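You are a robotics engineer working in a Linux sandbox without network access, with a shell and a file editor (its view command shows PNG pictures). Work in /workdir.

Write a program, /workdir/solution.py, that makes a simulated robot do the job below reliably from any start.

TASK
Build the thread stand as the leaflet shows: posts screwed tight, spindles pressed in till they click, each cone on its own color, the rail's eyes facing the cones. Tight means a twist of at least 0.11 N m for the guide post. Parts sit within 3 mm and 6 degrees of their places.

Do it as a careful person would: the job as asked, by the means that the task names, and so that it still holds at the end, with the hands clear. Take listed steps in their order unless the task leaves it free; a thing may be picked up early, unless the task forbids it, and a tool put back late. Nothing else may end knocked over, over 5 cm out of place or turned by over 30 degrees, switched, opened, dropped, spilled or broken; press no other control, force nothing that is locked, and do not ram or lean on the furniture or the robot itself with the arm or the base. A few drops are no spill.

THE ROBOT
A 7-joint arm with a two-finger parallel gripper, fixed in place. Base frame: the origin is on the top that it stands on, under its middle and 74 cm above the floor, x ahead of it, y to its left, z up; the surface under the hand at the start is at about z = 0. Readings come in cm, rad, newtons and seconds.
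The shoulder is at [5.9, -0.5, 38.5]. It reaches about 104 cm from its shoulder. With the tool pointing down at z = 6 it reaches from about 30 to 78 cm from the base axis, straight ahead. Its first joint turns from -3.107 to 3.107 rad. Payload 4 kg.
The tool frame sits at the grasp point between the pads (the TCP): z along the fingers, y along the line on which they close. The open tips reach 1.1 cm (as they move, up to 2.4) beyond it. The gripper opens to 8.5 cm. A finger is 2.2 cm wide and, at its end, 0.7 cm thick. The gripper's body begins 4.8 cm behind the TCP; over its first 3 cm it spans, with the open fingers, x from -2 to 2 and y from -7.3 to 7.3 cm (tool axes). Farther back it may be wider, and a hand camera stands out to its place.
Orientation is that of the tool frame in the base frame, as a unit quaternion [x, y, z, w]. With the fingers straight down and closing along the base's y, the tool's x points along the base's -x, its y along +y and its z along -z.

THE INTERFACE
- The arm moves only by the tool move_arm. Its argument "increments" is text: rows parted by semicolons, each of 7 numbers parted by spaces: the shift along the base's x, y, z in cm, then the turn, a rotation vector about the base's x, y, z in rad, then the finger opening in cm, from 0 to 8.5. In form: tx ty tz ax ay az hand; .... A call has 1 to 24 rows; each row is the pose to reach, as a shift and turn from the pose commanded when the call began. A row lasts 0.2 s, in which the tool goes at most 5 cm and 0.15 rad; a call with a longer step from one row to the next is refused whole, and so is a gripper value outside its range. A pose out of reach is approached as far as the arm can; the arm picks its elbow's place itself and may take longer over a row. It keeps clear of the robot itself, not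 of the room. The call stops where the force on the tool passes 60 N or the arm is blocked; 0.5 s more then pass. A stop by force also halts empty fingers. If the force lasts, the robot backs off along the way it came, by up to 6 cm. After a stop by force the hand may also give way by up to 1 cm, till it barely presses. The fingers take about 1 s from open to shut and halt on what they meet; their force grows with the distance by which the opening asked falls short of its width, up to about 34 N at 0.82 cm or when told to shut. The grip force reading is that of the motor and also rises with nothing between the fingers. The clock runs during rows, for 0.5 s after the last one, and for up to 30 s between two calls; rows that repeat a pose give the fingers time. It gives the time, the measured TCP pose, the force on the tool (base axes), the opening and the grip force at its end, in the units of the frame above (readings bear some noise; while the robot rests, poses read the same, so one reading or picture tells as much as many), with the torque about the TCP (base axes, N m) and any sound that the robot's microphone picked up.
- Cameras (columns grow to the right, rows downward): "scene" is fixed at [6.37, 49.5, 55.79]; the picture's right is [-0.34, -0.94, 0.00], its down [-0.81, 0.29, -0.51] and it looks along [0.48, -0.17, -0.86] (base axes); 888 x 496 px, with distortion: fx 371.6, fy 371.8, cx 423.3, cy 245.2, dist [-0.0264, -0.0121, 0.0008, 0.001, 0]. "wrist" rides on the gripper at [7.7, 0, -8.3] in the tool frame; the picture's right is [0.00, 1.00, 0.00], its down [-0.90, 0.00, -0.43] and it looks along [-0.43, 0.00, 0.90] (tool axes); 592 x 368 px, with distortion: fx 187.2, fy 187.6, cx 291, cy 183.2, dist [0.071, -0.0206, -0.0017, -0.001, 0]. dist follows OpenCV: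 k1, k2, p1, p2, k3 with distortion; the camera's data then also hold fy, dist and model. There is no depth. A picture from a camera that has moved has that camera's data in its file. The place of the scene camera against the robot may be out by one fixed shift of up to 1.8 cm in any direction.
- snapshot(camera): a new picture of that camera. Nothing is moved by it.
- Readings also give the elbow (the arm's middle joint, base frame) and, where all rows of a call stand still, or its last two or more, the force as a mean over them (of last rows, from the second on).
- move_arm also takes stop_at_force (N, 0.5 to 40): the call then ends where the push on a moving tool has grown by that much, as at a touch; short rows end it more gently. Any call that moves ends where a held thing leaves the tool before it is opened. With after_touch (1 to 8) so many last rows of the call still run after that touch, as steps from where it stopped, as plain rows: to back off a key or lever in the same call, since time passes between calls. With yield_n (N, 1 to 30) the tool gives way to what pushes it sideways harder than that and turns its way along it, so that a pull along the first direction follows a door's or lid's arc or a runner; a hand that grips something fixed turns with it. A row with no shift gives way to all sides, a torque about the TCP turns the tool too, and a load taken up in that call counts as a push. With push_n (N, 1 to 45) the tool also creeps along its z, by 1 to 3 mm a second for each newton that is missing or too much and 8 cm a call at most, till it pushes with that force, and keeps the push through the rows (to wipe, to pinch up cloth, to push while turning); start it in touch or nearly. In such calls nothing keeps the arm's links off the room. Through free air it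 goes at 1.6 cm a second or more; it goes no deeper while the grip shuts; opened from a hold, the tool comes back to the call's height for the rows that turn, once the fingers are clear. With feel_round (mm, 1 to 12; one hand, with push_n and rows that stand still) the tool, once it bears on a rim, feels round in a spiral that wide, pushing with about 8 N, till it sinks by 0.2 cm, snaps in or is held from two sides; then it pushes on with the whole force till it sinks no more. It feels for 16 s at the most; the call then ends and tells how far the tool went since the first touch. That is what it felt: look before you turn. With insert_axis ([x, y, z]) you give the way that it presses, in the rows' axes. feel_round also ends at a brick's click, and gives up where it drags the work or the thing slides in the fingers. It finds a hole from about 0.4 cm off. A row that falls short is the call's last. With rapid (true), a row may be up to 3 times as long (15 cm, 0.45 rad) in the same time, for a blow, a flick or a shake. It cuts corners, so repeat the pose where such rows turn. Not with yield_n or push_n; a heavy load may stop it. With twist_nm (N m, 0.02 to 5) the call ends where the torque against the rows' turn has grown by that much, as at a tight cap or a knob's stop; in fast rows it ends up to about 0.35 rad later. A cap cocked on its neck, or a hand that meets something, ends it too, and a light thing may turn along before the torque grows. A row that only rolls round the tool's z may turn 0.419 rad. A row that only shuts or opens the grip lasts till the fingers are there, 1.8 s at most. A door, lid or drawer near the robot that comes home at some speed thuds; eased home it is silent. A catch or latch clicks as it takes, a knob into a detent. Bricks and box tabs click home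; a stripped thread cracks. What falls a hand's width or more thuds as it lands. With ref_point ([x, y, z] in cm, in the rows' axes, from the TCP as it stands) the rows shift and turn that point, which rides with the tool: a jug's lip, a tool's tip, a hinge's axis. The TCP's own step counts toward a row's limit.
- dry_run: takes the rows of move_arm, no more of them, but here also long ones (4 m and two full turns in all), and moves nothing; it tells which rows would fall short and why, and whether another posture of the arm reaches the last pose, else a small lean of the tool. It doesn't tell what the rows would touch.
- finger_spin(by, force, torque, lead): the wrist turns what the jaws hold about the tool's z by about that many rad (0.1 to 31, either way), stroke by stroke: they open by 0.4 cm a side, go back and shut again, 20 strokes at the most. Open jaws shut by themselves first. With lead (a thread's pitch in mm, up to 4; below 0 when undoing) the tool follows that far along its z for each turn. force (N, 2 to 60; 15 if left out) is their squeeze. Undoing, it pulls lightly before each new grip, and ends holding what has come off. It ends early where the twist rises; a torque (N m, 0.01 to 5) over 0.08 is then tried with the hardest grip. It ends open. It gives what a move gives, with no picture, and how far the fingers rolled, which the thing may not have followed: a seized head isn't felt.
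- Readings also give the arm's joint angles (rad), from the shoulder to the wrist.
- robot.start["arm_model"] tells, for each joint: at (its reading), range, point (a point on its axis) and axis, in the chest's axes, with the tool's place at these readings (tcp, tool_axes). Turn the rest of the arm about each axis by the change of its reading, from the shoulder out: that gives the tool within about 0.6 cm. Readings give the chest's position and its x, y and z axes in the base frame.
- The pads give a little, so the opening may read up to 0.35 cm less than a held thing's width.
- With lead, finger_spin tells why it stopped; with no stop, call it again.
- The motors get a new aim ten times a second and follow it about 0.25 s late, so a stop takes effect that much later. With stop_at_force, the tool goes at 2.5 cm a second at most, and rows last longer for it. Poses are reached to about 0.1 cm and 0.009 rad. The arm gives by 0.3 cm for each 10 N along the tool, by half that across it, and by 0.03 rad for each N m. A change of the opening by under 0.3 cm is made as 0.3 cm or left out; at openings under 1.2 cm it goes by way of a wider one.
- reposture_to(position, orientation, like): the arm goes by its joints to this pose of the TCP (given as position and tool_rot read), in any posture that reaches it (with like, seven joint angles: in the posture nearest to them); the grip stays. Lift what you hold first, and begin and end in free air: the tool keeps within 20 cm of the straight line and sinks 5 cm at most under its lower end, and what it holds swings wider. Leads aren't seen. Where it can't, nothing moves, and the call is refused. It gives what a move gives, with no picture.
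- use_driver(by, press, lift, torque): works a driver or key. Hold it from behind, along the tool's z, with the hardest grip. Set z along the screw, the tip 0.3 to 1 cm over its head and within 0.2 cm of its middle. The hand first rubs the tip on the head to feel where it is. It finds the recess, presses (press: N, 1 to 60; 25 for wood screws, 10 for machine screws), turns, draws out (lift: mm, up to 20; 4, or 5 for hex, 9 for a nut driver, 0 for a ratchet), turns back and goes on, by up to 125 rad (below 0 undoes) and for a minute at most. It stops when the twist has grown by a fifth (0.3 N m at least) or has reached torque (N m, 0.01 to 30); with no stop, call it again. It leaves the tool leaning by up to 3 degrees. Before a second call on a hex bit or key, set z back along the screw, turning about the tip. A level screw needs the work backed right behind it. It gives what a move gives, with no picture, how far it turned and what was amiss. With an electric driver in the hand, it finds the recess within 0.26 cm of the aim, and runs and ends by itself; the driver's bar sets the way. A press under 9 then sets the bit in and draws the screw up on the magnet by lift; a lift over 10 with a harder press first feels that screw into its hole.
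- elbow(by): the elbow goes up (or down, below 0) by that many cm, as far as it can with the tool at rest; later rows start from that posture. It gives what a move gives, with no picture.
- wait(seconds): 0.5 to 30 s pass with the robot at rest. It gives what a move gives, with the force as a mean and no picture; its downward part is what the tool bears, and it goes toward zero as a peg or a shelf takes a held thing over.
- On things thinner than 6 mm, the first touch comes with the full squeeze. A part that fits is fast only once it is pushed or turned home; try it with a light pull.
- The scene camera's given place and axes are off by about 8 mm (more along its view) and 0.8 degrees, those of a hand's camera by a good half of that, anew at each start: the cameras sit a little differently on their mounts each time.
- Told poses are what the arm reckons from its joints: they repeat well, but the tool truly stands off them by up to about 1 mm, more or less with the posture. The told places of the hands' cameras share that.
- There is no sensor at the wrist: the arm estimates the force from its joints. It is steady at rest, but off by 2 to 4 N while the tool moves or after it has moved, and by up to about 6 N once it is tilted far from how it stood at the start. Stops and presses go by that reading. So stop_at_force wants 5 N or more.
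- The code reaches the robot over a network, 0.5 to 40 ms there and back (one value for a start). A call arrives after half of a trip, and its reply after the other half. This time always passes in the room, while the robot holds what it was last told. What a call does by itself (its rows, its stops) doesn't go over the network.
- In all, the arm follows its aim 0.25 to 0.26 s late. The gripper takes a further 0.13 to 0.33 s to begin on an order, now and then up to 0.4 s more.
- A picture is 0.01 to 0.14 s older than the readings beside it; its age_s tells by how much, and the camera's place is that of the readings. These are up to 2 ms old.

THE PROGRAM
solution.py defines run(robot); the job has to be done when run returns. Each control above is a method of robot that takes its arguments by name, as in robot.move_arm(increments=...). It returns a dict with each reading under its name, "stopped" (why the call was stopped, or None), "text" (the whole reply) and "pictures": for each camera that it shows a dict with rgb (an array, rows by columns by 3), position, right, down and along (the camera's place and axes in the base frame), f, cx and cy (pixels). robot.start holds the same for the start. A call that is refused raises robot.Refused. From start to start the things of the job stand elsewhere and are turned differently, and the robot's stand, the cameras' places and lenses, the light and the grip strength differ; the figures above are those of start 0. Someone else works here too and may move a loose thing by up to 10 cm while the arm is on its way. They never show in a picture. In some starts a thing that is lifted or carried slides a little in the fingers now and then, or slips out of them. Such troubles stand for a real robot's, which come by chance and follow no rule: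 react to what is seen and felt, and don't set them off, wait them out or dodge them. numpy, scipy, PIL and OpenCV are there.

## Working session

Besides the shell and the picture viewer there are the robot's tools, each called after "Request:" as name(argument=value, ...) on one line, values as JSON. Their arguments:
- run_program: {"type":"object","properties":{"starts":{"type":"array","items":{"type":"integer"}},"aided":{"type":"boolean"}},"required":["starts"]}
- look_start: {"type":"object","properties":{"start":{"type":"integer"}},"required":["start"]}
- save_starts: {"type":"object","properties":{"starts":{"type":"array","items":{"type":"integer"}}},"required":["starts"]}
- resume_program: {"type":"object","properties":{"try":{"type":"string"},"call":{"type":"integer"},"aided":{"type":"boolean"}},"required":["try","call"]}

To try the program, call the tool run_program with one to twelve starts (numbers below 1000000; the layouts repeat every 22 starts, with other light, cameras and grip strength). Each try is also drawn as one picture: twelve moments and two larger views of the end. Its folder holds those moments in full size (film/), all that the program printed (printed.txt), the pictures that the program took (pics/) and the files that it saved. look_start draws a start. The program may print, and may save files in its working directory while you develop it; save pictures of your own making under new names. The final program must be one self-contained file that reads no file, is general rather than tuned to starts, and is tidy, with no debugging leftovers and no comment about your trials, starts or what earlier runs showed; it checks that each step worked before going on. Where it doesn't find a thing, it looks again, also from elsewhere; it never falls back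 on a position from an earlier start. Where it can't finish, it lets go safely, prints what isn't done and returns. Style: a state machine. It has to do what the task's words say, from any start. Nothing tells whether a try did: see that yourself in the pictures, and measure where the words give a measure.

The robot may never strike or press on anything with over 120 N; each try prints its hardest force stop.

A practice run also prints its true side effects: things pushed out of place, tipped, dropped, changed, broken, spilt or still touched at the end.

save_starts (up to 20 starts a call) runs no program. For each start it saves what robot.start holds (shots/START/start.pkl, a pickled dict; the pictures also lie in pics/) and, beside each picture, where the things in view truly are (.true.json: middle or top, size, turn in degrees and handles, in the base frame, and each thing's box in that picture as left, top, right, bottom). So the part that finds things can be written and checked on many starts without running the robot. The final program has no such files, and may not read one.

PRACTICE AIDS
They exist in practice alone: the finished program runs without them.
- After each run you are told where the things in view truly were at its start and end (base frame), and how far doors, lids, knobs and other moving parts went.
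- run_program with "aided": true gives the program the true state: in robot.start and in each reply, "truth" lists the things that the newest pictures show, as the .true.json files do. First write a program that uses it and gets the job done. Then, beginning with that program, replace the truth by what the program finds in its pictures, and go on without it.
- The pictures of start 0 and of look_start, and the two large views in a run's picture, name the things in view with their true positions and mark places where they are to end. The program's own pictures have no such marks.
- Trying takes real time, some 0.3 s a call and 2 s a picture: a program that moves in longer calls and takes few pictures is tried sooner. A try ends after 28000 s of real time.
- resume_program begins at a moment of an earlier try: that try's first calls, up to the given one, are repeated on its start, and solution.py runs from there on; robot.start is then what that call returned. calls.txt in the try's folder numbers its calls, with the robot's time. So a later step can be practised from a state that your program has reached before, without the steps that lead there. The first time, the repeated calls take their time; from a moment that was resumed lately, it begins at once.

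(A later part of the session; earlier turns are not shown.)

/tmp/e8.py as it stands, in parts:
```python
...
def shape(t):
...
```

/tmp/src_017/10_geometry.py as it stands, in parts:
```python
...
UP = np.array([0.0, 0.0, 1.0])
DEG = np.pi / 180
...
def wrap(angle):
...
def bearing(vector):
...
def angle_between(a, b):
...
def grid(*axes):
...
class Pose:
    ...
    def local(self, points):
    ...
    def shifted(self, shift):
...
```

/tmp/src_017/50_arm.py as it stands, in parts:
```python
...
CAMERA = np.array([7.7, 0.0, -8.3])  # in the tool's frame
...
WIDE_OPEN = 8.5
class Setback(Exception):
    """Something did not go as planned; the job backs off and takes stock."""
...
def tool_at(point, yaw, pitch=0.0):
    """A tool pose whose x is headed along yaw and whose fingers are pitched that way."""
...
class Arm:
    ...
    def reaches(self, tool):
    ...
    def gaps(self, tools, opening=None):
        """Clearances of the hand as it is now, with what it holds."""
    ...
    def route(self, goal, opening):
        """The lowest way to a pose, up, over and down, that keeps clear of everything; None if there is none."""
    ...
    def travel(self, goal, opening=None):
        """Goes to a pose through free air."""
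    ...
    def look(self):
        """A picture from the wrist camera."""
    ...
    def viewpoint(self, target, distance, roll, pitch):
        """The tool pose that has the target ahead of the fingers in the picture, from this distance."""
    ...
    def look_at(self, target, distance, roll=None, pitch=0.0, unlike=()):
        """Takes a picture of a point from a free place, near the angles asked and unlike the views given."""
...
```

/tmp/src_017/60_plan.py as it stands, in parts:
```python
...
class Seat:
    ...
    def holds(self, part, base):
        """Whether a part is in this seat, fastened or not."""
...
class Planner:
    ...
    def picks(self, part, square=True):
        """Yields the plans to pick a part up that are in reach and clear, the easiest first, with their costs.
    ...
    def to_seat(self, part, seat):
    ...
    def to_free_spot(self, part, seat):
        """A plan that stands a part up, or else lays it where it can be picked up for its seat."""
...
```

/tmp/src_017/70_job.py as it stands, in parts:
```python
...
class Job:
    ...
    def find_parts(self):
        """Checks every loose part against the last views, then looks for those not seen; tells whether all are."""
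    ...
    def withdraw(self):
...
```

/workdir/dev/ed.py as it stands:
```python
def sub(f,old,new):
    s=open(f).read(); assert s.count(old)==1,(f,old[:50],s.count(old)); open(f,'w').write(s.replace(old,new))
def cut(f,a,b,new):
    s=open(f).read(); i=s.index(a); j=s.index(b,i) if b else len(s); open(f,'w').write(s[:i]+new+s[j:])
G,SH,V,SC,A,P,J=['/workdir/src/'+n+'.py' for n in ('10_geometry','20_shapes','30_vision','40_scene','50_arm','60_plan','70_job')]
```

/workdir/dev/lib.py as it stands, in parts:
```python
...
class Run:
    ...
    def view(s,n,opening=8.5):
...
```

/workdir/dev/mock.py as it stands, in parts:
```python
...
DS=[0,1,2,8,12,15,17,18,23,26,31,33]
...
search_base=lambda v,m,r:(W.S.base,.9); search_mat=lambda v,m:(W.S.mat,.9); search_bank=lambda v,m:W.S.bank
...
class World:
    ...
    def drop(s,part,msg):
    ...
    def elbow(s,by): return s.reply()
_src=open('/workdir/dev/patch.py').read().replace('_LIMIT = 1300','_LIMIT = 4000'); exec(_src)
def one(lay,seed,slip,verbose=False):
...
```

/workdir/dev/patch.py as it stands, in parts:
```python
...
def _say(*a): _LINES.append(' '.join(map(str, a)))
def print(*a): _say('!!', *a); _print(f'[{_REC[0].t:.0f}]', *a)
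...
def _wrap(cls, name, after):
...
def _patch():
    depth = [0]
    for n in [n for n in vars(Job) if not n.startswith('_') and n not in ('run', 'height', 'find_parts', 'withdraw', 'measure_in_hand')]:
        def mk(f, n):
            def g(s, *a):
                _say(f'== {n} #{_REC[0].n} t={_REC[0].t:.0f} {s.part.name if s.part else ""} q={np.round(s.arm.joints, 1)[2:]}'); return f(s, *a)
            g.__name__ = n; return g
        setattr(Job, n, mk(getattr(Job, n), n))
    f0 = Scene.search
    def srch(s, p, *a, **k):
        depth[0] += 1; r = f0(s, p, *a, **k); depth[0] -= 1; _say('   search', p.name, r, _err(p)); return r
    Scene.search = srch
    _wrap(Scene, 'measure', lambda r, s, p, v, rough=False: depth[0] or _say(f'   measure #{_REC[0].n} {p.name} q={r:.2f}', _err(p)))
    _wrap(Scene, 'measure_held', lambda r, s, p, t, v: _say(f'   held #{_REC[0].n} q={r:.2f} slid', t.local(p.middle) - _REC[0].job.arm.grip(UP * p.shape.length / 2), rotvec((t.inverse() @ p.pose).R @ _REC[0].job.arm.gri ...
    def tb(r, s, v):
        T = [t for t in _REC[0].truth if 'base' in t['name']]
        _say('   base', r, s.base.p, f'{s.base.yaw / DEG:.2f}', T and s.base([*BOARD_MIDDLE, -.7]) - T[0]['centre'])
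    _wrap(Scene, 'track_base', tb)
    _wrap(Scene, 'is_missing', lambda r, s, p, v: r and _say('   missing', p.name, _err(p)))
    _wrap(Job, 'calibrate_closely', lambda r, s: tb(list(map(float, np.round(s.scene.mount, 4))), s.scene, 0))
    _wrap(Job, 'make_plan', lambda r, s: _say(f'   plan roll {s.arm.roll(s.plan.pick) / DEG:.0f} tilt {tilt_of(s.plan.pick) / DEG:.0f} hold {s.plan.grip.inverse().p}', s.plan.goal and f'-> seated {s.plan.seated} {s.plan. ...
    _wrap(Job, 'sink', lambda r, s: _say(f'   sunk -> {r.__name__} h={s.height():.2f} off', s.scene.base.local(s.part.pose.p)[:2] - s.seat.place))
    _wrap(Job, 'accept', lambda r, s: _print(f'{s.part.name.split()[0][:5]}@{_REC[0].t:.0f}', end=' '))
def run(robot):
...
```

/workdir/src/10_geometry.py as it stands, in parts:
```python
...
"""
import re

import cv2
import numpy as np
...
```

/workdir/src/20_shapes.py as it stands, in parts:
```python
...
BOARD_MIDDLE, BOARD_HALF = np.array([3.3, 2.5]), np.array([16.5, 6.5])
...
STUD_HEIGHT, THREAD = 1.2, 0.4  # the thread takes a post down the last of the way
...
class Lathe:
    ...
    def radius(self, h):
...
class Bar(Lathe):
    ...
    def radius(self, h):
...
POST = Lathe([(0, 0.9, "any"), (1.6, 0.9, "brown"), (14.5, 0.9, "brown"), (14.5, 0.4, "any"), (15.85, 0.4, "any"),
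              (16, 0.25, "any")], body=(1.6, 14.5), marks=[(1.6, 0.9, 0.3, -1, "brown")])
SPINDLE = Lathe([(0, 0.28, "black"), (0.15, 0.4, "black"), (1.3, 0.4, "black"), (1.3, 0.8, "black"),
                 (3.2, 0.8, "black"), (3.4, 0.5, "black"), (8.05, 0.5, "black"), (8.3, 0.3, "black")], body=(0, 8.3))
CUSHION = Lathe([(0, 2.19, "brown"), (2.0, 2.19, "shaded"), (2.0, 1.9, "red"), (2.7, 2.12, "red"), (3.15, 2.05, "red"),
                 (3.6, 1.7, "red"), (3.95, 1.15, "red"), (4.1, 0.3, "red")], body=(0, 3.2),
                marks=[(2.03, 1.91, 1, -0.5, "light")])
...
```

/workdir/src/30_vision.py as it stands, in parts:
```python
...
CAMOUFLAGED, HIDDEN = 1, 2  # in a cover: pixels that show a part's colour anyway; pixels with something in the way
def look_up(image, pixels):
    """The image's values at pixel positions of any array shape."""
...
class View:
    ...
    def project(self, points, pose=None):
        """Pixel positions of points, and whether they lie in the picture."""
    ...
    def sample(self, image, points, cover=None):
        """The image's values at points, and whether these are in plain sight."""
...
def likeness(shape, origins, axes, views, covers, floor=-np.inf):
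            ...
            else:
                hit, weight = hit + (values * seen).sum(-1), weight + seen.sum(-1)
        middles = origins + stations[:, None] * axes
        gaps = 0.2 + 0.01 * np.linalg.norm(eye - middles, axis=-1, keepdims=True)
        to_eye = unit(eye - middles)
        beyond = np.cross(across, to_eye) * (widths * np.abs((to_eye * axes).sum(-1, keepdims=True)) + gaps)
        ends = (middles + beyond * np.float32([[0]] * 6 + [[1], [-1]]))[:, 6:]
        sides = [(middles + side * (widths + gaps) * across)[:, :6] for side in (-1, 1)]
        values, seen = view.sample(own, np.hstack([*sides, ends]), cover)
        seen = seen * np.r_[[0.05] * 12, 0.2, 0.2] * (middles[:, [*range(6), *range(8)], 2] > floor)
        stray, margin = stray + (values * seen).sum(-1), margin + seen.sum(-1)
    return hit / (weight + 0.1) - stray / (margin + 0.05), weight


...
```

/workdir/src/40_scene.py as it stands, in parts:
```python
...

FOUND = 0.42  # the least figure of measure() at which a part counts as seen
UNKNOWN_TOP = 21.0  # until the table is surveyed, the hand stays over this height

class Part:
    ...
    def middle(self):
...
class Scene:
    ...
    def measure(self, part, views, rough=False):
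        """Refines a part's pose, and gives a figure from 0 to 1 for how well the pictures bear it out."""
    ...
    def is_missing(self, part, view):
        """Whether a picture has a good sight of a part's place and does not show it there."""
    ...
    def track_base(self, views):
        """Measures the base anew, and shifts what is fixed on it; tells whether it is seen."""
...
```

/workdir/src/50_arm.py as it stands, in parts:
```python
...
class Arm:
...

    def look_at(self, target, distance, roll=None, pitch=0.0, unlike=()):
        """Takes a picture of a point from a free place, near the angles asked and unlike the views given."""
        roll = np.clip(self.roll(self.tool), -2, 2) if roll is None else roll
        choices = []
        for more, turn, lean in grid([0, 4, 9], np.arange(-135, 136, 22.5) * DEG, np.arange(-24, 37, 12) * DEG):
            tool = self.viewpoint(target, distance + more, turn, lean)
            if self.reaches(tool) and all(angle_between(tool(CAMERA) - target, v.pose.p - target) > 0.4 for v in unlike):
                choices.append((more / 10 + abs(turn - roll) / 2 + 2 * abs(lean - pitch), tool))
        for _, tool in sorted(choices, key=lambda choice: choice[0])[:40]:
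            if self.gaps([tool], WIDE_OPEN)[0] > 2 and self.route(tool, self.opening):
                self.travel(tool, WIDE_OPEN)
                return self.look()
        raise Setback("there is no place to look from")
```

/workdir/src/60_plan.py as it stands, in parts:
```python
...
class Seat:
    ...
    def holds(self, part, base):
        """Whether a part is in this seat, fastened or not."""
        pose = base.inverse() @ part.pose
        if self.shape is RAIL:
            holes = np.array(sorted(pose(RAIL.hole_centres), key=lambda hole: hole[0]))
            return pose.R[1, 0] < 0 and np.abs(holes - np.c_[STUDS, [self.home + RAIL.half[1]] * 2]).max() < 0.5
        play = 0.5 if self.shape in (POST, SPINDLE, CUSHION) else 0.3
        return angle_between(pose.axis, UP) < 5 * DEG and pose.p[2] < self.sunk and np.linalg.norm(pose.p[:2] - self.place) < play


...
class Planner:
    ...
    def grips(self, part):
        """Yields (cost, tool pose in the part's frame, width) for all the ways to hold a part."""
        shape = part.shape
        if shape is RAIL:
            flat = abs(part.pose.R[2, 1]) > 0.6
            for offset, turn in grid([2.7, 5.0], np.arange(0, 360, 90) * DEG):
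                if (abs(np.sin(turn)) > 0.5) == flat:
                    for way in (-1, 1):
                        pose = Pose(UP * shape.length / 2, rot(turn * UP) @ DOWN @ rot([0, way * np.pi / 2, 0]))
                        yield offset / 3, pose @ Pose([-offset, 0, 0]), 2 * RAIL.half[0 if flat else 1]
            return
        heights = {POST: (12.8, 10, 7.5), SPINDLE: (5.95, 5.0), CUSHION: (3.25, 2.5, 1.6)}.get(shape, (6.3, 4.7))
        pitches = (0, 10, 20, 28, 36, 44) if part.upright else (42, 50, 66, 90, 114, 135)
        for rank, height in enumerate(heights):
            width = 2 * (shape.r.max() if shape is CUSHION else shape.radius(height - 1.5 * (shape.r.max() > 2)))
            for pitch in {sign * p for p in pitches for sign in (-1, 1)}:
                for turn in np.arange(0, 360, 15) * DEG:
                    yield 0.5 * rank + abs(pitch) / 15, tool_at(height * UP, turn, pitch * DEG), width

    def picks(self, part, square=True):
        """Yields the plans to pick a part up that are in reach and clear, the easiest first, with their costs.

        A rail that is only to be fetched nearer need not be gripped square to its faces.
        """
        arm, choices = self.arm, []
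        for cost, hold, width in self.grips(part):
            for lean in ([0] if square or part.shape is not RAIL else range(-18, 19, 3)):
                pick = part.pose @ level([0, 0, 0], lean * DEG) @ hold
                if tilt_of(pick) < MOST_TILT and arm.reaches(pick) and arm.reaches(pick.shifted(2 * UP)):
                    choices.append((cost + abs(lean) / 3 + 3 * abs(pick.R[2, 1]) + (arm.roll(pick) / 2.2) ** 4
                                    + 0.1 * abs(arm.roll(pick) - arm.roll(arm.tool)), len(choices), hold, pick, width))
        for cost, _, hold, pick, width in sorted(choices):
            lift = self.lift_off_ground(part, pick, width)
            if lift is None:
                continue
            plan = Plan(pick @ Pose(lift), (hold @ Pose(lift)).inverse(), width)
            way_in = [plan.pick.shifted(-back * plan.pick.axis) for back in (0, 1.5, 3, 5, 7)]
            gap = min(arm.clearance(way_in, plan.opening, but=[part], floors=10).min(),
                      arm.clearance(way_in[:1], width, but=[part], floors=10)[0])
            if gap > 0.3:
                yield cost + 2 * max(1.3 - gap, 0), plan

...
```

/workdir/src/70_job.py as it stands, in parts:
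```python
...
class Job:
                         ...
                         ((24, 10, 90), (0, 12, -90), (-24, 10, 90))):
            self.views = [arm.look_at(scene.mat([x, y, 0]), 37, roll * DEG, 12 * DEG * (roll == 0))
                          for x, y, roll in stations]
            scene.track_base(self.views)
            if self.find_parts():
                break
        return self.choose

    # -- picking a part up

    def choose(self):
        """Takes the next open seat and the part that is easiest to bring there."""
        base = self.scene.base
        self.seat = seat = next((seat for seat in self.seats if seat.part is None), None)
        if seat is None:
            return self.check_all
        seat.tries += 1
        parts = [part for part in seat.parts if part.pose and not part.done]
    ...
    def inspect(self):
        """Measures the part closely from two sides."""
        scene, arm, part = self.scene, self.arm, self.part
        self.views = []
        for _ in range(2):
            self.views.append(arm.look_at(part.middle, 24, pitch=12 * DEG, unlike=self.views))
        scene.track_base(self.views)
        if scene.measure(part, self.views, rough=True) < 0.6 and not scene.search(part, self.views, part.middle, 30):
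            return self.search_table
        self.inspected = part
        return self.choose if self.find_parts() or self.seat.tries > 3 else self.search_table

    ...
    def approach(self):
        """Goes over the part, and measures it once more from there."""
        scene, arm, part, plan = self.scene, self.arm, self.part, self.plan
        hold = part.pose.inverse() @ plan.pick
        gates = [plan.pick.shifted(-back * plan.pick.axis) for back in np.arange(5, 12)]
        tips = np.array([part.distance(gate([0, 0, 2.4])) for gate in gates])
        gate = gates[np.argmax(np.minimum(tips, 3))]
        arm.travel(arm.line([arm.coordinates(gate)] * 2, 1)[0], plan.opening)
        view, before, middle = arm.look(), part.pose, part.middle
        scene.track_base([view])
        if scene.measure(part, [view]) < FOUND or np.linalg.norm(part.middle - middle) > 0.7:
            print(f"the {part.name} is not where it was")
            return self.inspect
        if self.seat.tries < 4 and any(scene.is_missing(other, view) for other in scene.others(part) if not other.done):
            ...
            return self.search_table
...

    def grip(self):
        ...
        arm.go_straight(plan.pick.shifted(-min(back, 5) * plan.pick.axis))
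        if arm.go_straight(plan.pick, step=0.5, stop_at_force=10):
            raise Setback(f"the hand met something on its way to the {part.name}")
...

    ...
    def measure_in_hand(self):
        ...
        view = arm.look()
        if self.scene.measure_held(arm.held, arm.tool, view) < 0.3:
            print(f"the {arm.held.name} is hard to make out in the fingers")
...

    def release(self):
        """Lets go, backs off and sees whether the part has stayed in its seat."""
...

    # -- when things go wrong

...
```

View /workdir/v/a.png

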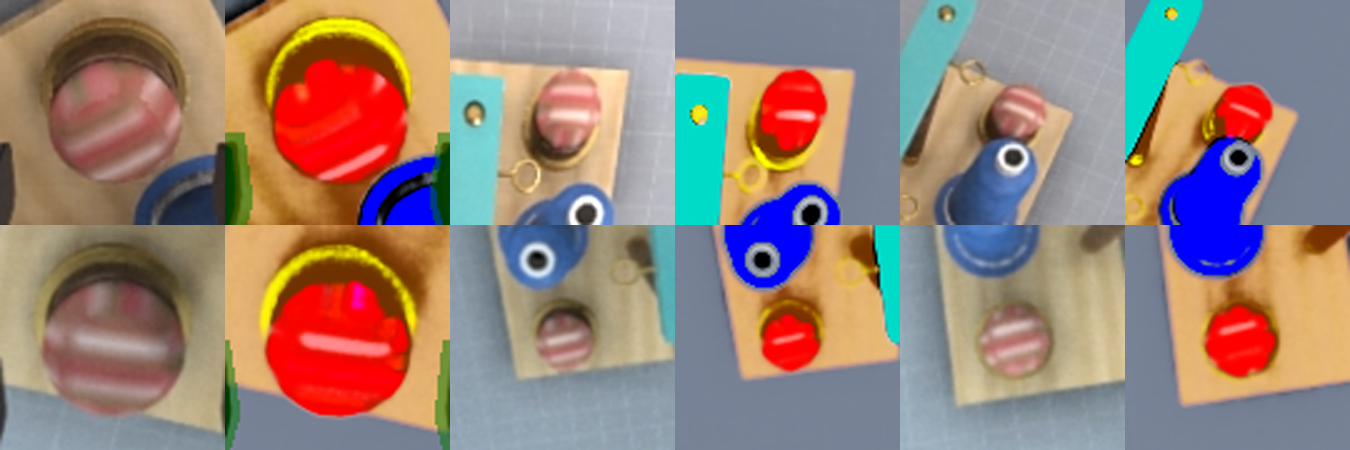

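```bash
cd /workdir; python3 - <<'E'
exec(open('/workdir/dev/ed.py').read())
sub(V,'''        values, seen = view.sample(own, np.hstack([*sides, ends]), cover)
        seen = seen * np.r_[[0.05] * 12, 0.2, 0.2] * (middles[:, [*range(6), *range(8)], 2] > floor)
        stray, margin = stray + (values * seen).sum(-1), margin + seen.sum(-1)
''','''        pixels, inside = view.project(np.hstack([*sides, ends]))
        state = look_up(cover, pixels)
        seen = inside * (state < HIDDEN) * np.r_[[0.05] * 12, 0.2, 0.2] * (middles[:, [*range(6), *range(8)], 2] > floor)
        stray, margin = stray + (look_up(own, pixels) * seen * (state == 0)).sum(-1), margin + seen.sum(-1)
''')
# ---- looking round
cut(A,'    def look_at(self',None,'''    def look_at(self, target, distance, roll=None, pitch=12 * DEG, unlike=()):
        """Takes a picture of a point from a free place, near the angles asked and unlike the views given.

        Gives a list with the view in it, or an empty one if there is no such place.
        """
        roll = np.clip(self.roll(self.tool), -2, 2) if roll is None else roll
        choices = []
        for more, turn, lean in grid([0, 4, 9], np.arange(-135, 136, 22.5) * DEG, np.arange(-24, 37, 12) * DEG):
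            tool = self.viewpoint(target, distance + more, turn, lean)
            if self.reaches(tool) and all(angle_between(tool(CAMERA) - target, v.pose.p - target) > 0.4 for v in unlike):
                choices.append((more / 10 + abs(turn - roll) / 2 + 2 * abs(lean - pitch), tool))
        tools = [tool for _, tool in sorted(choices, key=lambda choice: choice[0])]
        for tool in islice((tool for tool in tools if self.gaps([tool], WIDE_OPEN)[0] > 2), 12):
            if self.route(tool, self.opening):
                self.travel(tool, WIDE_OPEN)
                return [self.look()]
        return []
''')
sub(G,'import re\n','import re\nfrom itertools import islice\n')
E
OMP_NUM_THREADS=1 python3 /tmp/e9.py; grep -n "look_at" src/*.py
```

```text
368 0.5113500135777008 (array([0.428]), array([0.316])) 0.6451612903225806 [16.039  0.507  0.033]
409 0.6757892307048271 (array([0.693]), array([0.278])) 0.8 [16.153  0.48   0.023]
413 0.49512787394675484 (array([0.642]), array([0.237])) 0.5925925925925926 [16.034  0.441  0.027]
378 0.6509232560962871 (array([0.596]), array([0.323])) 0.76 [16.09   0.539 -0.006]
411 0.616537178546073 (array([0.69]), array([0.275])) 0.64 [16.146  0.53  -0.031]
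415 0.6498901519759498 (array([0.693]), array([0.267])) 0.7560975609756098 [16.011  0.493 -0.039]
src/50_arm.py:208:    def look_at(self, target, distance, roll=None, pitch=12 * DEG, unlike=()):
src/70_job.py:52:            self.views = [arm.look_at(target, 40, 0, 15 * DEG)]
src/70_job.py:64:            self.views.append(arm.look_at(middle + offset * sideways, 37, roll * DEG, pitch * DEG))
src/70_job.py:82:        close = [self.arm.look_at(scene.base.p, 20, roll * DEG, pitch * DEG)
src/70_job.py:110:            self.views = [arm.look_at(scene.mat([x, y, 0]), 37, roll * DEG, 12 * DEG * (roll == 0))
src/70_job.py:144:            self.views.append(arm.look_at(part.middle, 24, pitch=12 * DEG, unlike=self.views))
src/70_job.py:374:            self.views.append(arm.look_at(scene.base([*BOARD_MIDDLE, 6]), 30, pitch=12 * DEG, unlike=self.views))
```

```bash
cd /workdir; python3 - <<'E'
exec(open('/workdir/dev/ed.py').read())
sub(J,'''            self.views = [arm.look_at(target, 40, 0, 15 * DEG)]
            scene.base, alike = search_base(self.views, target, 35)
''','''            self.views = arm.look_at(target, 40, 0, 15 * DEG)
            scene.base, alike = search_base(self.views, target, 35) if self.views else (None, 0)
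''')
sub(J,'self.views.append(arm.look_at(middle + offset * sideways, 37, roll * DEG, pitch * DEG))','self.views += arm.look_at(middle + offset * sideways, 37, roll * DEG, pitch * DEG)')
sub(J,'''        close = [self.arm.look_at(scene.base.p, 20, roll * DEG, pitch * DEG)
                 for roll, pitch in ((-90, 0), (0, 12), (90, 0), (90, -24))]
''','''        close = [view for roll, pitch in ((-90, 0), (0, 12), (90, 0), (90, -24))
                 for view in self.arm.look_at(scene.base.p, 20, roll * DEG, pitch * DEG)]
''')
sub(J,'''            self.views = [arm.look_at(scene.mat([x, y, 0]), 37, roll * DEG, 12 * DEG * (roll == 0))
                          for x, y, roll in stations]
            scene.track_base(self.views)
            if self.find_parts():
''','''            self.views = [view for x, y, roll in stations
                          for view in arm.look_at(scene.mat([x, y, 0]), 37, roll * DEG, 12 * DEG * (roll == 0))]
            scene.track_base(self.views)
            if self.views and self.find_parts():
''')
sub(J,'''    # -- picking a part up
''','''    def look_round(self, target, distance, count):
        """Adds views of a point from other sides till there are so many, and measures the base in them."""
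        for _ in range(count - len(self.views)):
            self.views += self.arm.look_at(target, distance, unlike=self.views)
        if not self.views:
            raise Setback("there is no place to look from")
        self.scene.track_base(self.views)

    # -- picking a part up
''')
sub(J,'''        scene, arm, part = self.scene, self.arm, self.part
        self.views = []
        for _ in range(2):
            self.views.append(arm.look_at(part.middle, 24, pitch=12 * DEG, unlike=self.views))
        scene.track_base(self.views)
        if scene.measure(part, self.views, rough=True) < 0.6 and''','''        scene, part, self.views = self.scene, self.part, []
        self.look_round(part.middle, 24, 2)
        if scene.measure(part, self.views, rough=True) < CERTAIN and''')
sub(J,'np.minimum(tips, 3)','np.minimum(tips, 2.5)')
sub(J,'step=0.5, stop_at_force=10','step=0.5, stop_at_force=12')
cut(J,'    def release(self)','    # -- when things go wrong','''    # -- making sure

    def release(self):
        if self.part.shape is POST:
            self.part.pose = Pose(self.scene.base([*self.seat.place, 0 if self.part.home else THREAD]))
        self.withdraw()
        self.views = [self.arm.look()]
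        return self.verify

    def seen_seated(self):
        """Whether the last views show the part in its seat; None if they do not tell."""
        scene, part, felt = self.scene, self.part, self.part.pose
        for rough, least in ((False, FOUND), (True, CERTAIN)):
            if scene.measure(part, self.views, rough) > least:
                return self.seat.holds(part, scene.base)
            part.pose = felt
        return False if any(scene.is_missing(part, view) for view in self.views) else None

    def verify(self):
        """Sees whether the part has stayed where it was left, from up to three sides."""
        part, felt = self.part, self.part.pose
        for count in (1, 2, 3):
            part.pose = felt
            self.look_round(part.middle, 24, count)
            seated = self.seen_seated()
            if seated:
                return self.choose
        if seated is None:
            print(f"the {part.name} is hard to make out in its seat")
            return self.choose
        print(f"the {part.name} is not in its seat")
        part.home = False
        return self.inspect

    def accept(self):
        self.seat.part, self.part.done = self.part, True
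        return self.choose

    def check_all(self):
        """Looks the whole stand over, and opens again any seat that does not show its part."""
        self.final_checks, self.views = self.final_checks + 1, []
        if self.final_checks > 4:
            return self.finish
        self.look_round(self.scene.base([*BOARD_MIDDLE, 6]), 30, 2)
        for self.seat in self.seats:
            self.part, left = self.seat.part, self.seat.part.pose
            if self.part.shape is not SPINDLE and self.seen_seated() is False:
                self.seat.part, self.part.done, self.part.pose, self.views = None, False, left, []
                return self.verify
        return self.finish

''')
sub(SC,'''FOUND = 0.42  # the least figure of measure() at which a part counts as seen
''','''FOUND, CERTAIN = 0.42, 0.6  # figures of measure() from which a part counts as seen, and as plainly seen
''')
sub(P,'grid([2.7, 5.0]','grid([3.7, 5.5]')
sub(P,'CUSHION) else 0.3','CUSHION) else 0.25')
sub(J,'arm.tool, view) < 0.3:','arm.tool, view) < 0.25:')
sub('/workdir/dev/patch.py',"'withdraw', 'measure_in_hand')","'withdraw', 'measure_in_hand', 'look_round', 'seen_seated')")
sub('/workdir/dev/patch.py',"    _wrap(Job, 'accept'","    _wrap(Job, 'seen_seated', lambda r, s: _say(f'   seated {r} off', (s.scene.base.local(s.part.middle)[:2] - s.seat.place).round(2)))\n    _wrap(Job, 'accept'")
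E
export OMP_NUM_THREADS=1; time (python3 dev/mock.py 0,1,2,8,12,15 0 0 > /tmp/m0.txt & python3 dev/mock.py 17,18,23,26,31,33 0 0 > /tmp/m1.txt; wait); cat /tmp/m0.txt /tmp/m1.txt | grep -v "^---\|^real" | cut -c1-260
```

```text
guide@182 guide@321 spind@348 spind@374 spind@400 pink@425 yello@446 blue@475 pincu@499 rail@527 [531] The thread stand is built.
RESULT 0 0 OK gap (0.18, 'ground', 224) []
guide@180 guide@319 spind@342 spind@367 spind@391 pink@457 yello@486 blue@511 pincu@531 rail@555 [559] The thread stand is built.
RESULT 1 0 OK gap (0.18, 'ground', 162) []
guide@181 guide@320 spind@343 spind@368 spind@392 pink@414 yello@436 blue@461 pincu@514 rail@539 [543] The thread stand is built.
RESULT 2 0 OK gap (0.15, 'ground', 211) ['OUT OF REACH 226 0.9', 'OUT OF REACH 227 0.9']
guide@179 guide@319 spind@342 spind@367 spind@391 pink@413 yello@437 blue@459 pincu@475 rail@500 [504] The thread stand is built.
RESULT 8 0 OK gap (0.37, 'ground', 218) []
guide@179 guide@318 spind@341 spind@365 spind@389 pink@412 yello@437 blue@457 pincu@478 rail@507 [510] The thread stand is built.
RESULT 12 0 OK gap (0.32, 'ground', 219) []
guide@180 guide@319 spind@341 spind@362 spind@388 pink@410 yello@435 blue@458 pincu@477 rail@527 [531] The thread stand is built.
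RESULT 15 0 OK gap (0.12, 'ground', 243) []
guide@180 guide@322 spind@345 spind@372 spind@396 pink@419 yello@446 blue@472 [488] grip: the fingers closed on 3.9 cm, not on the pincushion
[503] grip: the fingers closed on 3.9 cm, not on the pincushion
pincu@556 rail@580 [585] The thread stand is built.
RESULT 17 0 OK gap (0.1, 'ground', 226) []
guide@180 guide@320 spind@342 spind@367 spind@391 pink@415 yello@441 blue@466 pincu@483 rail@520 [524] The thread stand is built.
RESULT 18 0 OK gap (0.24, 'ground', 223) []
guide@180 guide@318 spind@341 spind@366 spind@391 pink@461 yello@489 blue@515 pincu@534 rail@557 [561] The thread stand is built.
RESULT 23 0 OK gap (0.21, 'ground', 258) []
guide@179 guide@318 spind@342 spind@366 spind@390 pink@413 yello@443 blue@463 pincu@484 rail@508 [513] The thread stand is built.
RESULT 26 0 OK gap (0.26, 'ground', 221) []
guide@179 guide@319 spind@342 spind@366 spind@391 pink@415 yello@441 blue@462 pincu@479 rail@532 [536] The thread stand is built.
RESULT 31 0 OK gap (0.06, 'ground', 244) []
guide@180 guide@320 spind@343 spind@365 spind@388 pink@412 yello@437 blue@499 pincu@519 rail@541 [546] The thread stand is built.
RESULT 33 0 OK gap (0.23, 'ground', 197) []
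real	0m46.721s
user	1m23.024s
sys	0m0.290s
```

```bash
cd /workdir; grep -n "pincushion" /tmp/mock_17_0.txt | sed -n 1,60p | cut -c1-200; grep -n "plan roll" /tmp/mock_17_0.txt | tail -6;  echo; awk '/#2(1[5-9]|2[0-9])/' /tmp/mock_2_0.txt | cut -c1-200; grep "plan roll" /tmp/mock_2_0.txt | tail -4
```

```text
12:   search pincushion True at [14.36 80.74  2.12] err [ 0.06 -0.04 -0.04] tilt 90.1/90 yaw 136.5/None
23:   measure #43 pincushion q=0.80 at [14.32 80.71  2.14] err [ 0.02 -0.07 -0.03] tilt 90.1/90 yaw 136.5/None
218:== inspect #192 t=472 pincushion q=[0.  0.  0.  0.  2.2]
220:   measure #202 pincushion q=0.80 at [14.29 80.89  2.13] err [-0.01  0.11 -0.03] tilt 90.1/90 yaw 136.5/None
221:== choose #202 t=480 pincushion q=[0.  0.  0.  0.  0.6]
222:== make_plan #202 t=480 pincushion q=[0.  0.  0.  0.  0.6]
224:== approach #202 t=480 pincushion q=[0.  0.  0.  0.  0.6]
226:   measure #206 pincushion q=0.80 at [14.31 80.83  2.13] err [ 0.01  0.05 -0.03] tilt 90.1/90 yaw 136.5/None
227:== grip #206 t=484 pincushion q=[0.  0.  0.  0.  0.7]
229:!! grip: the fingers closed on 3.9 cm, not on the pincushion
230:== recover #209 t=488 pincushion q=[0.  0.  0.  0.  0.8]
231:== let_down #209 t=488 pincushion q=[0.  0.  0.  0.  0.8]
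232:== inspect #211 t=490 pincushion q=[0.  0.  0.  0.  0.7]
234:   measure #220 pincushion q=0.80 at [14.35 80.82  2.11] err [ 0.05  0.04 -0.  ] tilt 90.1/90 yaw 136.5/None
235:== choose #220 t=495 pincushion q=[0.  0.  0.  0.  0.6]
236:== make_plan #220 t=495 pincushion q=[0.  0.  0.  0.  0.6]
238:== approach #220 t=495 pincushion q=[0.  0.  0.  0.  0.6]
240:   measure #224 pincushion q=0.80 at [14.29 80.77  2.07] err [-0.02 -0.01 -0.04] tilt 90.1/90 yaw 136.5/None
241:== grip #224 t=499 pincushion q=[0.  0.  0.  0.  0.7]
243:!! grip: the fingers closed on 3.9 cm, not on the pincushion
244:== recover #227 t=503 pincushion q=[0.  0.  0.  0.  0.8]
245:== let_down #227 t=503 pincushion q=[0.  0.  0.  0.  0.8]
246:== inspect #229 t=505 pincushion q=[0.  0.  0.  0.  0.7]
248:   measure #238 pincushion q=0.80 at [14.32 80.76  2.12] err [0.05 0.01 0.01] tilt 90.1/90 yaw 136.5/None
249:== choose #238 t=510 pincushion q=[0.  0.  0.  0.  0.6]
250:== make_plan #238 t=510 pincushion q=[0.  0.  0.  0.  0.6]
252:== approach #238 t=510 pincushion q=[0.  0.  0.  0.  0.6]
254:   measure #242 pincushion q=0.80 at [14.31 80.69  2.1 ] err [ 0.04 -0.06 -0.02] tilt 90.1/90 yaw 136.5/None
255:== grip #242 t=513 pincushion q=[0.  0.  0.  0.  0.7]
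257:== carry #245 t=517 pincushion q=[0.  0.  0.  0.  0.8]
258:== put_down #248 t=521 pincushion q=[0. 0. 0. 0. 1.]
261:== inspect #253 t=526 pincushion q=[0. 0. 0. 0. 1.]
263:   measure #262 pincushion q=0.80 at [14.11 58.31  3.44] err [-0.05 -0.06  0.02] tilt 90.0/90 yaw 150.0/None
264:== choose #262 t=531 pincushion q=[0. 0. 0. 0. 2.]
265:== make_plan #262 t=531 pincushion q=[0. 0. 0. 0. 2.]
267:== approach #262 t=531 pincushion q=[0. 0. 0. 0. 2.]
269:   measure #266 pincushion q=0.80 at [14.22 58.42  3.44] err [0.06 0.05 0.02] tilt 90.0/90 yaw 150.0/None
270:== grip #266 t=535 pincushion q=[0.  0.  0.  0.  0.9]
272:== carry #269 t=540 pincushion q=[0.  0.  0.  0.  0.9]
273:== align #273 t=550 pincushion q=[ 0.   0.   0.   0.  -1.5]
276:== sink #275 t=551 pincushion q=[ 0.   0.   0.   0.  -1.5]
279:== release #276 t=553 pincushion q=[ 0.   0.   0.   0.  -1.5]
280:== verify #279 t=556 pincushion q=[ 0.   0.   0.   0.  -1.6]
282:   measure #279 pincushion q=0.80 at [33.44 45.67  5.9 ] err [-0.05 -0.05 -0.05] tilt 0.0/0
284:== choose #279 t=556 pincushion q=[ 0.   0.   0.   0.  -1.6]
285:== accept #279 t=556 pincushion q=[ 0.   0.   0.   0.  -1.6]
286:== choose #279 t=556 pincushion q=[ 0.   0.   0.   0.  -1.6]
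328:   measure #316 pincushion q=0.80 at [33.46 45.79  5.91] err [-0.03  0.08 -0.04] tilt 0.0/0
197:   plan roll 31 tilt 20 hold [-0.  -0.   6.3] -> seated True [40.35 41.86  3.9 ] roll 124 tilt 20
223:   plan roll 43 tilt 30 hold [0.77 1.34 3.25] -> seated False [15.99 57.3   3.49] roll 59 tilt 30
237:   plan roll 43 tilt 30 hold [0.79 1.36 3.25] -> seated False [15.99 57.3   3.49] roll 59 tilt 30
251:   plan roll 43 tilt 30 hold [0.78 1.34 3.25] -> seated False [15.99 57.3   3.49] roll 59 tilt 30
266:   plan roll 52 tilt 40 hold [0.   0.37 3.25] -> seated True [33.43 45.68  3.9 ] roll -86 tilt 50
292:   plan roll -76 tilt 0 hold [0.   1.77 6.1 ] -> seated True [33.78 37.73 19.05] roll -79 tilt 0

   measure #221 pincushion q=0.80 at [18.98 57.94  3.39] err [-0.02 -0.07 -0.02] tilt 90.0/90 yaw 150.0/None
== choose #221 t=489 pincushion q=[0. 0. 0. 0. 2.]
== make_plan #221 t=489 pincushion q=[0. 0. 0. 0. 2.]
== approach #221 t=489 pincushion q=[0. 0. 0. 0. 2.]
   measure #225 pincushion q=0.80 at [18.97 58.02  3.46] err [-0.03  0.01  0.04] tilt 90.0/90 yaw 150.0/None
== grip #225 t=493 pincushion q=[0.  0.  0.  0.  0.9]
   #227 move_a {'stop_a': 12} [np.float64(17.93), np.float64(58.68), np.float64(3.77)] F [0, 0, 0] w 6.18   
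== carry #228 t=498 pincushion q=[0.  0.  0.  0.  0.9]
   plan roll 30 tilt 10 hold [ 0.  -0.   6.3] -> seated True [46.56 41.4   3.82] roll 124 tilt 10
   plan roll 55 tilt 30 hold [0.76 1.31 3.25] -> seated False [20.83 56.95  3.49] roll 65 tilt 30
   plan roll 54 tilt 48 hold [0.   0.33 3.25] -> seated True [40.66 46.72  3.82] roll -74 tilt 42
   plan roll -103 tilt 0 hold [0.  2.1 7.9] -> seated True [39.2  38.95 18.97] roll -86 tilt 0
```

```bash
cd /workdir; python3 - <<'E'
exec(open('/workdir/dev/ed.py').read())
cut(P,'        heights = {POST','    def picks','''        pitches = (0, 10, 20, 28, 36, 44) if part.upright else (42, 50, 66, 90, 114, 135)
        for pitch in {sign * p * DEG for p in pitches for sign in (-1, 1)}:
            on_foot = min(1.6 + 2.2 * np.cos(pitch), 3.25)  # the pads are to reach the pincushion's wooden foot
            heights = {POST: (12.8, 10, 7.5), SPINDLE: (5.95, 5.0), CUSHION: (on_foot, on_foot - 0.75)}.get(shape, (6.3, 4.7))
            for rank, height in enumerate(heights):
                width = 2 * (shape.r.max() if shape is CUSHION else shape.radius(height - 1.5 * (shape.r.max() > 2)))
                for turn in np.arange(0, 360, 15) * DEG:
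                    yield 0.5 * rank + 3.8 * abs(pitch), tool_at(height * UP, turn, pitch), width

''')
sub(P,'''                    choices.append((cost + abs(lean) / 3 + 3 * abs(pick.R[2, 1]) + (arm.roll(pick) / 2.2) ** 4
                                    + 0.1 * abs(arm.roll(pick) - arm.roll(arm.tool)), len(choices), hold, pick, width))
''','''                    strain = (arm.roll(pick) / 2.2) ** 4 + 2 * (not arm.reaches(pick.shifted(-5 * pick.axis)))
                    choices.append((cost + strain + abs(lean) / 3 + 3 * abs(pick.R[2, 1])
                                    + 0.1 * abs(arm.roll(pick) - arm.roll(arm.tool)), len(choices), hold, pick, width))
''')
E
export OMP_NUM_THREADS=1; (for s in 1 2 3; do python3 dev/mock.py all $s 0.25; done > /tmp/mb0.txt & for s in 4 5 6; do python3 dev/mock.py all $s 0.25; done > /tmp/mb1.txt; wait); cat /tmp/mb0.txt /tmp/mb1.txt | grep -c "RESULT.*OK";  cat /tmp/mb0.txt /tmp/mb1.txt | grep -B3 "RESULT.*FAIL" | grep -v "^real\|^--"| cut -c1-230
```

```text
Still running in the background as job /tmp/bash_jobs.1000/a89cd15c02b2 (pid 5299).
```

```bash
cat /tmp/bash_jobs.1000/a89cd15c02b2/stdout /tmp/bash_jobs.1000/a89cd15c02b2/stderr
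```

```text
52
[544] make_plan: there is no way to grip the spindle
[549] Not done: a spindle pressed into the blue ring; the pink cone on its spindle; the yellow cone on its spindle; the blue cone on its spindle; the pincushion in the brass ring; the rail on the posts' pins
RESULT 1 1 FAIL 6 a spindle pressed into the blue ring gap (0.15, 'ground', 104) ['slip guide post lying z2.2', 'slip guide post lying z4.8', 'slip spindle lying z3.4', 'slip spindle lying z2.0']
[503] make_plan: there is no way to grip the yellow cone
[508] Not done: the yellow cone on its spindle; the blue cone on its spindle; the pincushion in the brass ring; the rail on the posts' pins
RESULT 2 1 FAIL 4 the yellow cone on its spindle gap (0.55, 'spindle', 117) ['slip yellow cone up z6.0', 'slip yellow cone lying z3.6']
[456] make_plan: there is no way to grip the spindle
[461] Not done: a spindle pressed into the blue ring; the pink cone on its spindle; the yellow cone on its spindle; the blue cone on its spindle; the pincushion in the brass ring; the rail on the posts' pins
RESULT 8 1 FAIL 6 a spindle pressed into the blue ring gap (0.3, 'ground', 145) ['slip spindle lying z4.6']
[434] make_plan: there is no way to grip the spindle
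[439] Not done: a spindle pressed into the yellow ring; a spindle pressed into the blue ring; the pink cone on its spindle; the yellow cone on its spindle; the blue cone on its spindle; the pincushion in the brass ring; the rail o
RESULT 12 1 FAIL 7 a spindle pressed into the yellow ring gap (0.57, 'spindle', 115) ['slip spindle lying z4.6', 'slip spindle lying z2.0']
[527] make_plan: there is no way to grip the spindle
[532] Not done: a spindle pressed into the blue ring; the pink cone on its spindle; the yellow cone on its spindle; the blue cone on its spindle; the pincushion in the brass ring; the rail on the posts' pins
RESULT 17 1 FAIL 6 a spindle pressed into the blue ring gap (0.27, 'ground', 97) ['slip guide post lying z2.2', 'slip spindle lying z2.0']
[493] make_plan: there is no way to grip the spindle
[498] Not done: a spindle pressed into the blue ring; the pink cone on its spindle; the yellow cone on its spindle; the blue cone on its spindle; the pincushion in the brass ring; the rail on the posts' pins
RESULT 0 2 FAIL 6 a spindle pressed into the blue ring gap (0.37, 'guide post', 170) ['slip guide post up z10.7', 'slip guide post up z9.3', 'slip spindle lying z4.6']
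[440] make_plan: there is no way to grip the spindle
[445] Not done: a spindle pressed into the yellow ring; a spindle pressed into the blue ring; the pink cone on its spindle; the yellow cone on its spindle; the blue cone on its spindle; the pincushion in the brass ring; the rail o
RESULT 1 2 FAIL 7 a spindle pressed into the yellow ring gap (0.57, 'spindle', 137) ['slip spindle lying z2.0', 'slip spindle lying z4.6']
[451] make_plan: there is no way to grip the spindle
[456] Not done: a spindle pressed into the blue ring; the pink cone on its spindle; the yellow cone on its spindle; the blue cone on its spindle; the pincushion in the brass ring; the rail on the posts' pins
RESULT 17 2 FAIL 6 a spindle pressed into the blue ring gap (0.56, 'spindle', 139) ['slip spindle lying z2.0']
[450] make_plan: there is no way to grip the spindle
[455] Not done: a spindle pressed into the blue ring; the pink cone on its spindle; the yellow cone on its spindle; the blue cone on its spindle; the pincushion in the brass ring; the rail on the posts' pins
RESULT 18 2 FAIL 6 a spindle pressed into the blue ring gap (0.53, 'spindle', 117) ['slip spindle lying z4.6']
[516] make_plan: there is no way to grip the spindle
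[521] Not done: a spindle pressed into the blue ring; the pink cone on its spindle; the yellow cone on its spindle; the blue cone on its spindle; the pincushion in the brass ring; the rail on the posts' pins
RESULT 0 3 FAIL 6 a spindle pressed into the blue ring gap (0.09, 'ground', 87) ['slip guide post lying z3.6', 'slip spindle lying z2.0']
[437] make_plan: there is no way to grip the spindle
[443] Not done: a spindle pressed into the yellow ring; a spindle pressed into the blue ring; the pink cone on its spindle; the yellow cone on its spindle; the blue cone on its spindle; the pincushion in the brass ring; the rail o
RESULT 31 4 FAIL 7 a spindle pressed into the yellow ring gap (0.55, 'spindle', 95) ['slip spindle lying z4.6', 'slip spindle lying z3.4']
[418] make_plan: there is no way to grip the spindle
[423] Not done: a spindle pressed into the yellow ring; a spindle pressed into the blue ring; the pink cone on its spindle; the yellow cone on its spindle; the blue cone on its spindle; the pincushion in the brass ring; the rail o
RESULT 33 4 FAIL 7 a spindle pressed into the yellow ring gap (0.58, 'spindle', 96) ['slip spindle lying z4.6']
[450] make_plan: there is no way to grip the spindle
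[455] Not done: a spindle pressed into the blue ring; the pink cone on its spindle; the yellow cone on its spindle; the blue cone on its spindle; the pincushion in the brass ring; the rail on the posts' pins
RESULT 18 5 FAIL 6 a spindle pressed into the blue ring gap (0.55, 'spindle', 138) ['slip spindle lying z4.6']
[443] make_plan: there is no way to grip the spindle
[448] Not done: a spindle pressed into the blue ring; the pink cone on its spindle; the yellow cone on its spindle; the blue cone on its spindle; the pincushion in the brass ring; the rail on the posts' pins
RESULT 23 5 FAIL 6 a spindle pressed into the blue ring gap (0.54, 'spindle', 117) ['slip spindle lying z2.0']
[611] make_plan: there is no way to grip the rail
[616] Not done: the rail on the posts' pins
RESULT 1 6 FAIL 1 the rail on the posts' pins gap (0.22, 'ground', 181) ['slip rail lying z2.0']
[444] make_plan: there is no way to grip the spindle
[449] Not done: a spindle pressed into the blue ring; the pink cone on its spindle; the yellow cone on its spindle; the blue cone on its spindle; the pincushion in the brass ring; the rail on the posts' pins
RESULT 2 6 FAIL 6 a spindle pressed into the blue ring gap (0.55, 'spindle', 117) ['slip spindle lying z4.6']
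[479] make_plan: there is no way to grip the spindle
[484] Not done: a spindle pressed into the blue ring; the pink cone on its spindle; the yellow cone on its spindle; the blue cone on its spindle; the pincushion in the brass ring; the rail on the posts' pins
RESULT 8 6 FAIL 6 a spindle pressed into the blue ring gap (0.38, 'ground', 86) ['slip guide post lying z4.8', 'slip spindle lying z2.0']
[437] make_plan: there is no way to grip the spindle
[442] Not done: a spindle pressed into the yellow ring; a spindle pressed into the blue ring; the pink cone on its spindle; the yellow cone on its spindle; the blue cone on its spindle; the pincushion in the brass ring; the rail o
RESULT 17 6 FAIL 7 a spindle pressed into the yellow ring gap (0.55, 'spindle', 118) ['slip spindle lying z4.6', 'slip spindle lying z2.0']
[577] make_plan: there is no way to grip the rail
[582] Not done: the rail on the posts' pins
RESULT 26 6 FAIL 1 the rail on the posts' pins gap (0.23, 'ground', 244) ['slip guide post up z11.9', 'slip rail lying z2.0']
[443] make_plan: there is no way to grip the spindle
[448] Not done: a spindle pressed into the blue ring; the pink cone on its spindle; the yellow cone on its spindle; the blue cone on its spindle; the pincushion in the brass ring; the rail on the posts' pins
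RESULT 33 6 FAIL 6 a spindle pressed into the blue ring gap (0.56, 'spindle', 96) ['slip spindle lying z4.6']
```

```bash
cd /workdir; cat > dev/drops.py <<'E'
"""static test: can a dropped part be gripped?  python3 dev/drops.py kinds n"""
import sys; _a=sys.argv; sys.argv=['x']; __name__='m'; exec(open('/workdir/dev/mock.py').read())
def stage(lay,k,seed):
    global W
    W=World(lay,seed,0); S=W.S; order=[*S.posts,*S.spindles,*S.cones.values(),S.cushion,S.rail]
    for seat,p in list(zip(W.seats,order))[:k]:
        z={POST:0,SPINDLE:-1.25}.get(p.shape,seat.home); p.pose=Pose(S.base([*seat.place,z])); p.home=p.done=True
    p=order[k]; seat=W.seats[k]; t=W.rng.random()**.6
    p.pose=p.pose.shifted(t*(S.base([*seat.place,0])-p.middle)*[1,1,0]); W.drop(p,'')
    return S,p,seat,Planner(W.kin)
if _a[1]!='-':
  for k in map(int,_a[1].split(',')):
    res=[]; t0=time.time()
    for seed in range(int(_a[2])):
        for lay in DS:
            S,p,seat,P=stage(lay,k,seed)
            r='seat' if P.to_seat(p,seat) else 'free' if P.to_free_spot(p,seat) else 'drag' if hasattr(P,'dislodge') and P.dislodge(p) else 'NOPAIR' if any(P.picks(p,False)) else 'NOPICK'
            res.append(r)
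            if r.isupper(): _print('  ',k,lay,seed,r,S.base.local(p.middle).round(1),'yaw %.0f'%(wrap(bearing(p.pose.axis)-S.base.yaw)/DEG),'up' if p.upright else '','r %.0f'%np.hypot(*p.middle[:2]))
    _print(k,p.name,{r:res.count(r) for r in set(res)},'%.1f s each'%((time.time()-t0)/len(res)),flush=True)
E
export OMP_NUM_THREADS=1; python3 dev/drops.py 1,3,4 4 > /tmp/d0.txt & python3 dev/drops.py 6,7,8,9 4 > /tmp/d1.txt; wait; cat /tmp/d0.txt /tmp/d1.txt
```

```text
   1 26 3 NOPAIR [-24.8   5.7  -0.2] yaw -12  r 54
1 guide post {'NOPAIR': 1, 'free': 4, 'seat': 43} 0.6 s each
   3 1 0 NOPICK [-10.8   0.4   0.7] yaw 47  r 58
   3 2 0 NOPICK [-4.4 -6.8 -1.8] yaw -16  r 71
   3 8 0 NOPICK [-10.6   3.7   0.7] yaw 21  r 54
   3 23 0 NOPICK [-5.  -2.   0.7] yaw -153  r 60
   3 31 0 NOPICK [-4.6 -0.5  0.7] yaw -135  r 62
   3 17 1 NOPICK [-7.5  2.2  0.7] yaw -26  r 61
   3 0 2 NOPICK [ 8.8 -5.5 -1.8] yaw 180  r 48
   3 2 2 NOPICK [-11.2   1.4   0.8] yaw 42  r 65
   3 26 2 NOPICK [-14.2  -1.9  -1.9] yaw -92  r 59
   3 8 3 NOPICK [-9.3  1.9  0.7] yaw -106  r 56
3 spindle {'free': 20, 'NOPICK': 10, 'seat': 18} 1.7 s each
   4 0 0 NOPICK [11.   3.5  0.8] yaw 43  r 57
   4 1 0 NOPICK [ 1.5 -2.8  0.7] yaw 167  r 60
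   4 2 0 NOPICK [-8.   2.4  0.8] yaw 158  r 63
   4 8 0 NOPICK [-11.7   3.7   0.7] yaw -63  r 55
   4 12 0 NOPICK [-9.1  2.1  0.7] yaw -118  r 55
   4 15 0 NOPICK [-3.4 -0.2  0.7] yaw -64  r 63
   4 18 0 NOPICK [ 1.2 -0.7  0.8] yaw -116  r 63
   4 26 0 NOPICK [-2.8  0.8  0.7] yaw 68  r 56
   4 31 0 NOPICK [ 3.1 -0.1  0.7] yaw -135  r 62
   4 17 1 NOPICK [0.2 2.8 0.7] yaw -26  r 58
   4 8 2 NOPICK [4.3 1.  0.7] yaw 160  r 58
   4 18 2 NOPICK [1.3 2.4 0.8] yaw -161  r 60
   4 23 3 NOPICK [-17.7   0.5  -1.9] yaw -114  r 60
   4 26 3 NOPICK [-17.9  -5.5  -1.9] yaw 109  r 63
   4 31 3 NOPICK [-8.4  3.9  0.7] yaw 51  r 58
4 spindle {'free': 21, 'NOPICK': 15, 'seat': 12} 2.1 s each
   6 1 1 NOPICK [-0.6 -7.6 -0.2] yaw -172  r 65
   6 17 1 NOPICK [ 1.3 -2.3  2.3] yaw -162  r 62
   6 31 3 NOPICK [13.5  4.   2.4] yaw -153  r 60
6 yellow cone {'free': 11, 'NOPICK': 3, 'seat': 34} 1.2 s each
   7 1 1 NOPICK [ 7.1 -8.4 -0.2] yaw -172  r 66
   7 8 1 NOPICK [13.2  3.9  2.3] yaw -134  r 57
   7 12 2 NOPICK [11.3 -0.4  2.3] yaw -101  r 60
   7 15 2 NOPICK [10.3  1.1  2.3] yaw 110  r 64
   7 17 2 NOPICK [11.5 -0.4  2.3] yaw 99  r 58
   7 18 2 NOPICK [11.1  2.3  2.4] yaw 72  r 60
   7 17 3 NOPICK [8.8 3.1 2.3] yaw -171  r 55
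7 blue cone {'free': 10, 'NOPICK': 7, 'seat': 31} 1.4 s each
   8 17 1 NOPICK [17.5 -3.5  2.2] yaw -162  r 61
   8 0 3 NOPICK [6.  6.  2.2] yaw 37 up r 58
8 pincushion {'free': 11, 'NOPICK': 2, 'seat': 35} 1.1 s each
   9 23 0 NOPICK [4.7 3.2 0.7] yaw 78  r 54
   9 26 0 NOPICK [7.5 4.4 0.7] yaw 3  r 54
   9 31 0 NOPICK [2.9 2.2 0.7] yaw 145  r 60
   9 33 0 NOPICK [-0.3 -0.6  0.7] yaw -10  r 60
   9 0 1 NOPICK [-4.   5.   0.8] yaw -176  r 57
   9 8 1 NOPICK [-5.5  6.1  0.7] yaw 14  r 52
   9 15 1 NOPICK [-7.   5.8  0.7] yaw -160  r 57
   9 17 1 NOPICK [-4.   5.3  0.6] yaw -165  r 57
   9 18 1 NOPICK [-6.   4.4  0.8] yaw -177  r 60
   9 23 1 NOPICK [-0.6 11.1 -1.9] yaw 179  r 47
   9 1 2 NOPICK [-4.7  4.5  0.7] yaw 4  r 53
   9 15 2 NOPICK [-5.1  6.   0.7] yaw -164  r 57
   9 17 2 NOPICK [-4.1  4.7  0.6] yaw -177  r 58
   9 23 2 NOPICK [-4.4  5.3  0.7] yaw -167  r 53
   9 2 3 NOPICK [-4.8  5.7  0.7] yaw -172  r 59
   9 17 3 NOPICK [-1.  10.9 -2. ] yaw 3  r 51
9 rail {'free': 12, 'NOPICK': 16, 'seat': 20} 0.2 s each
```

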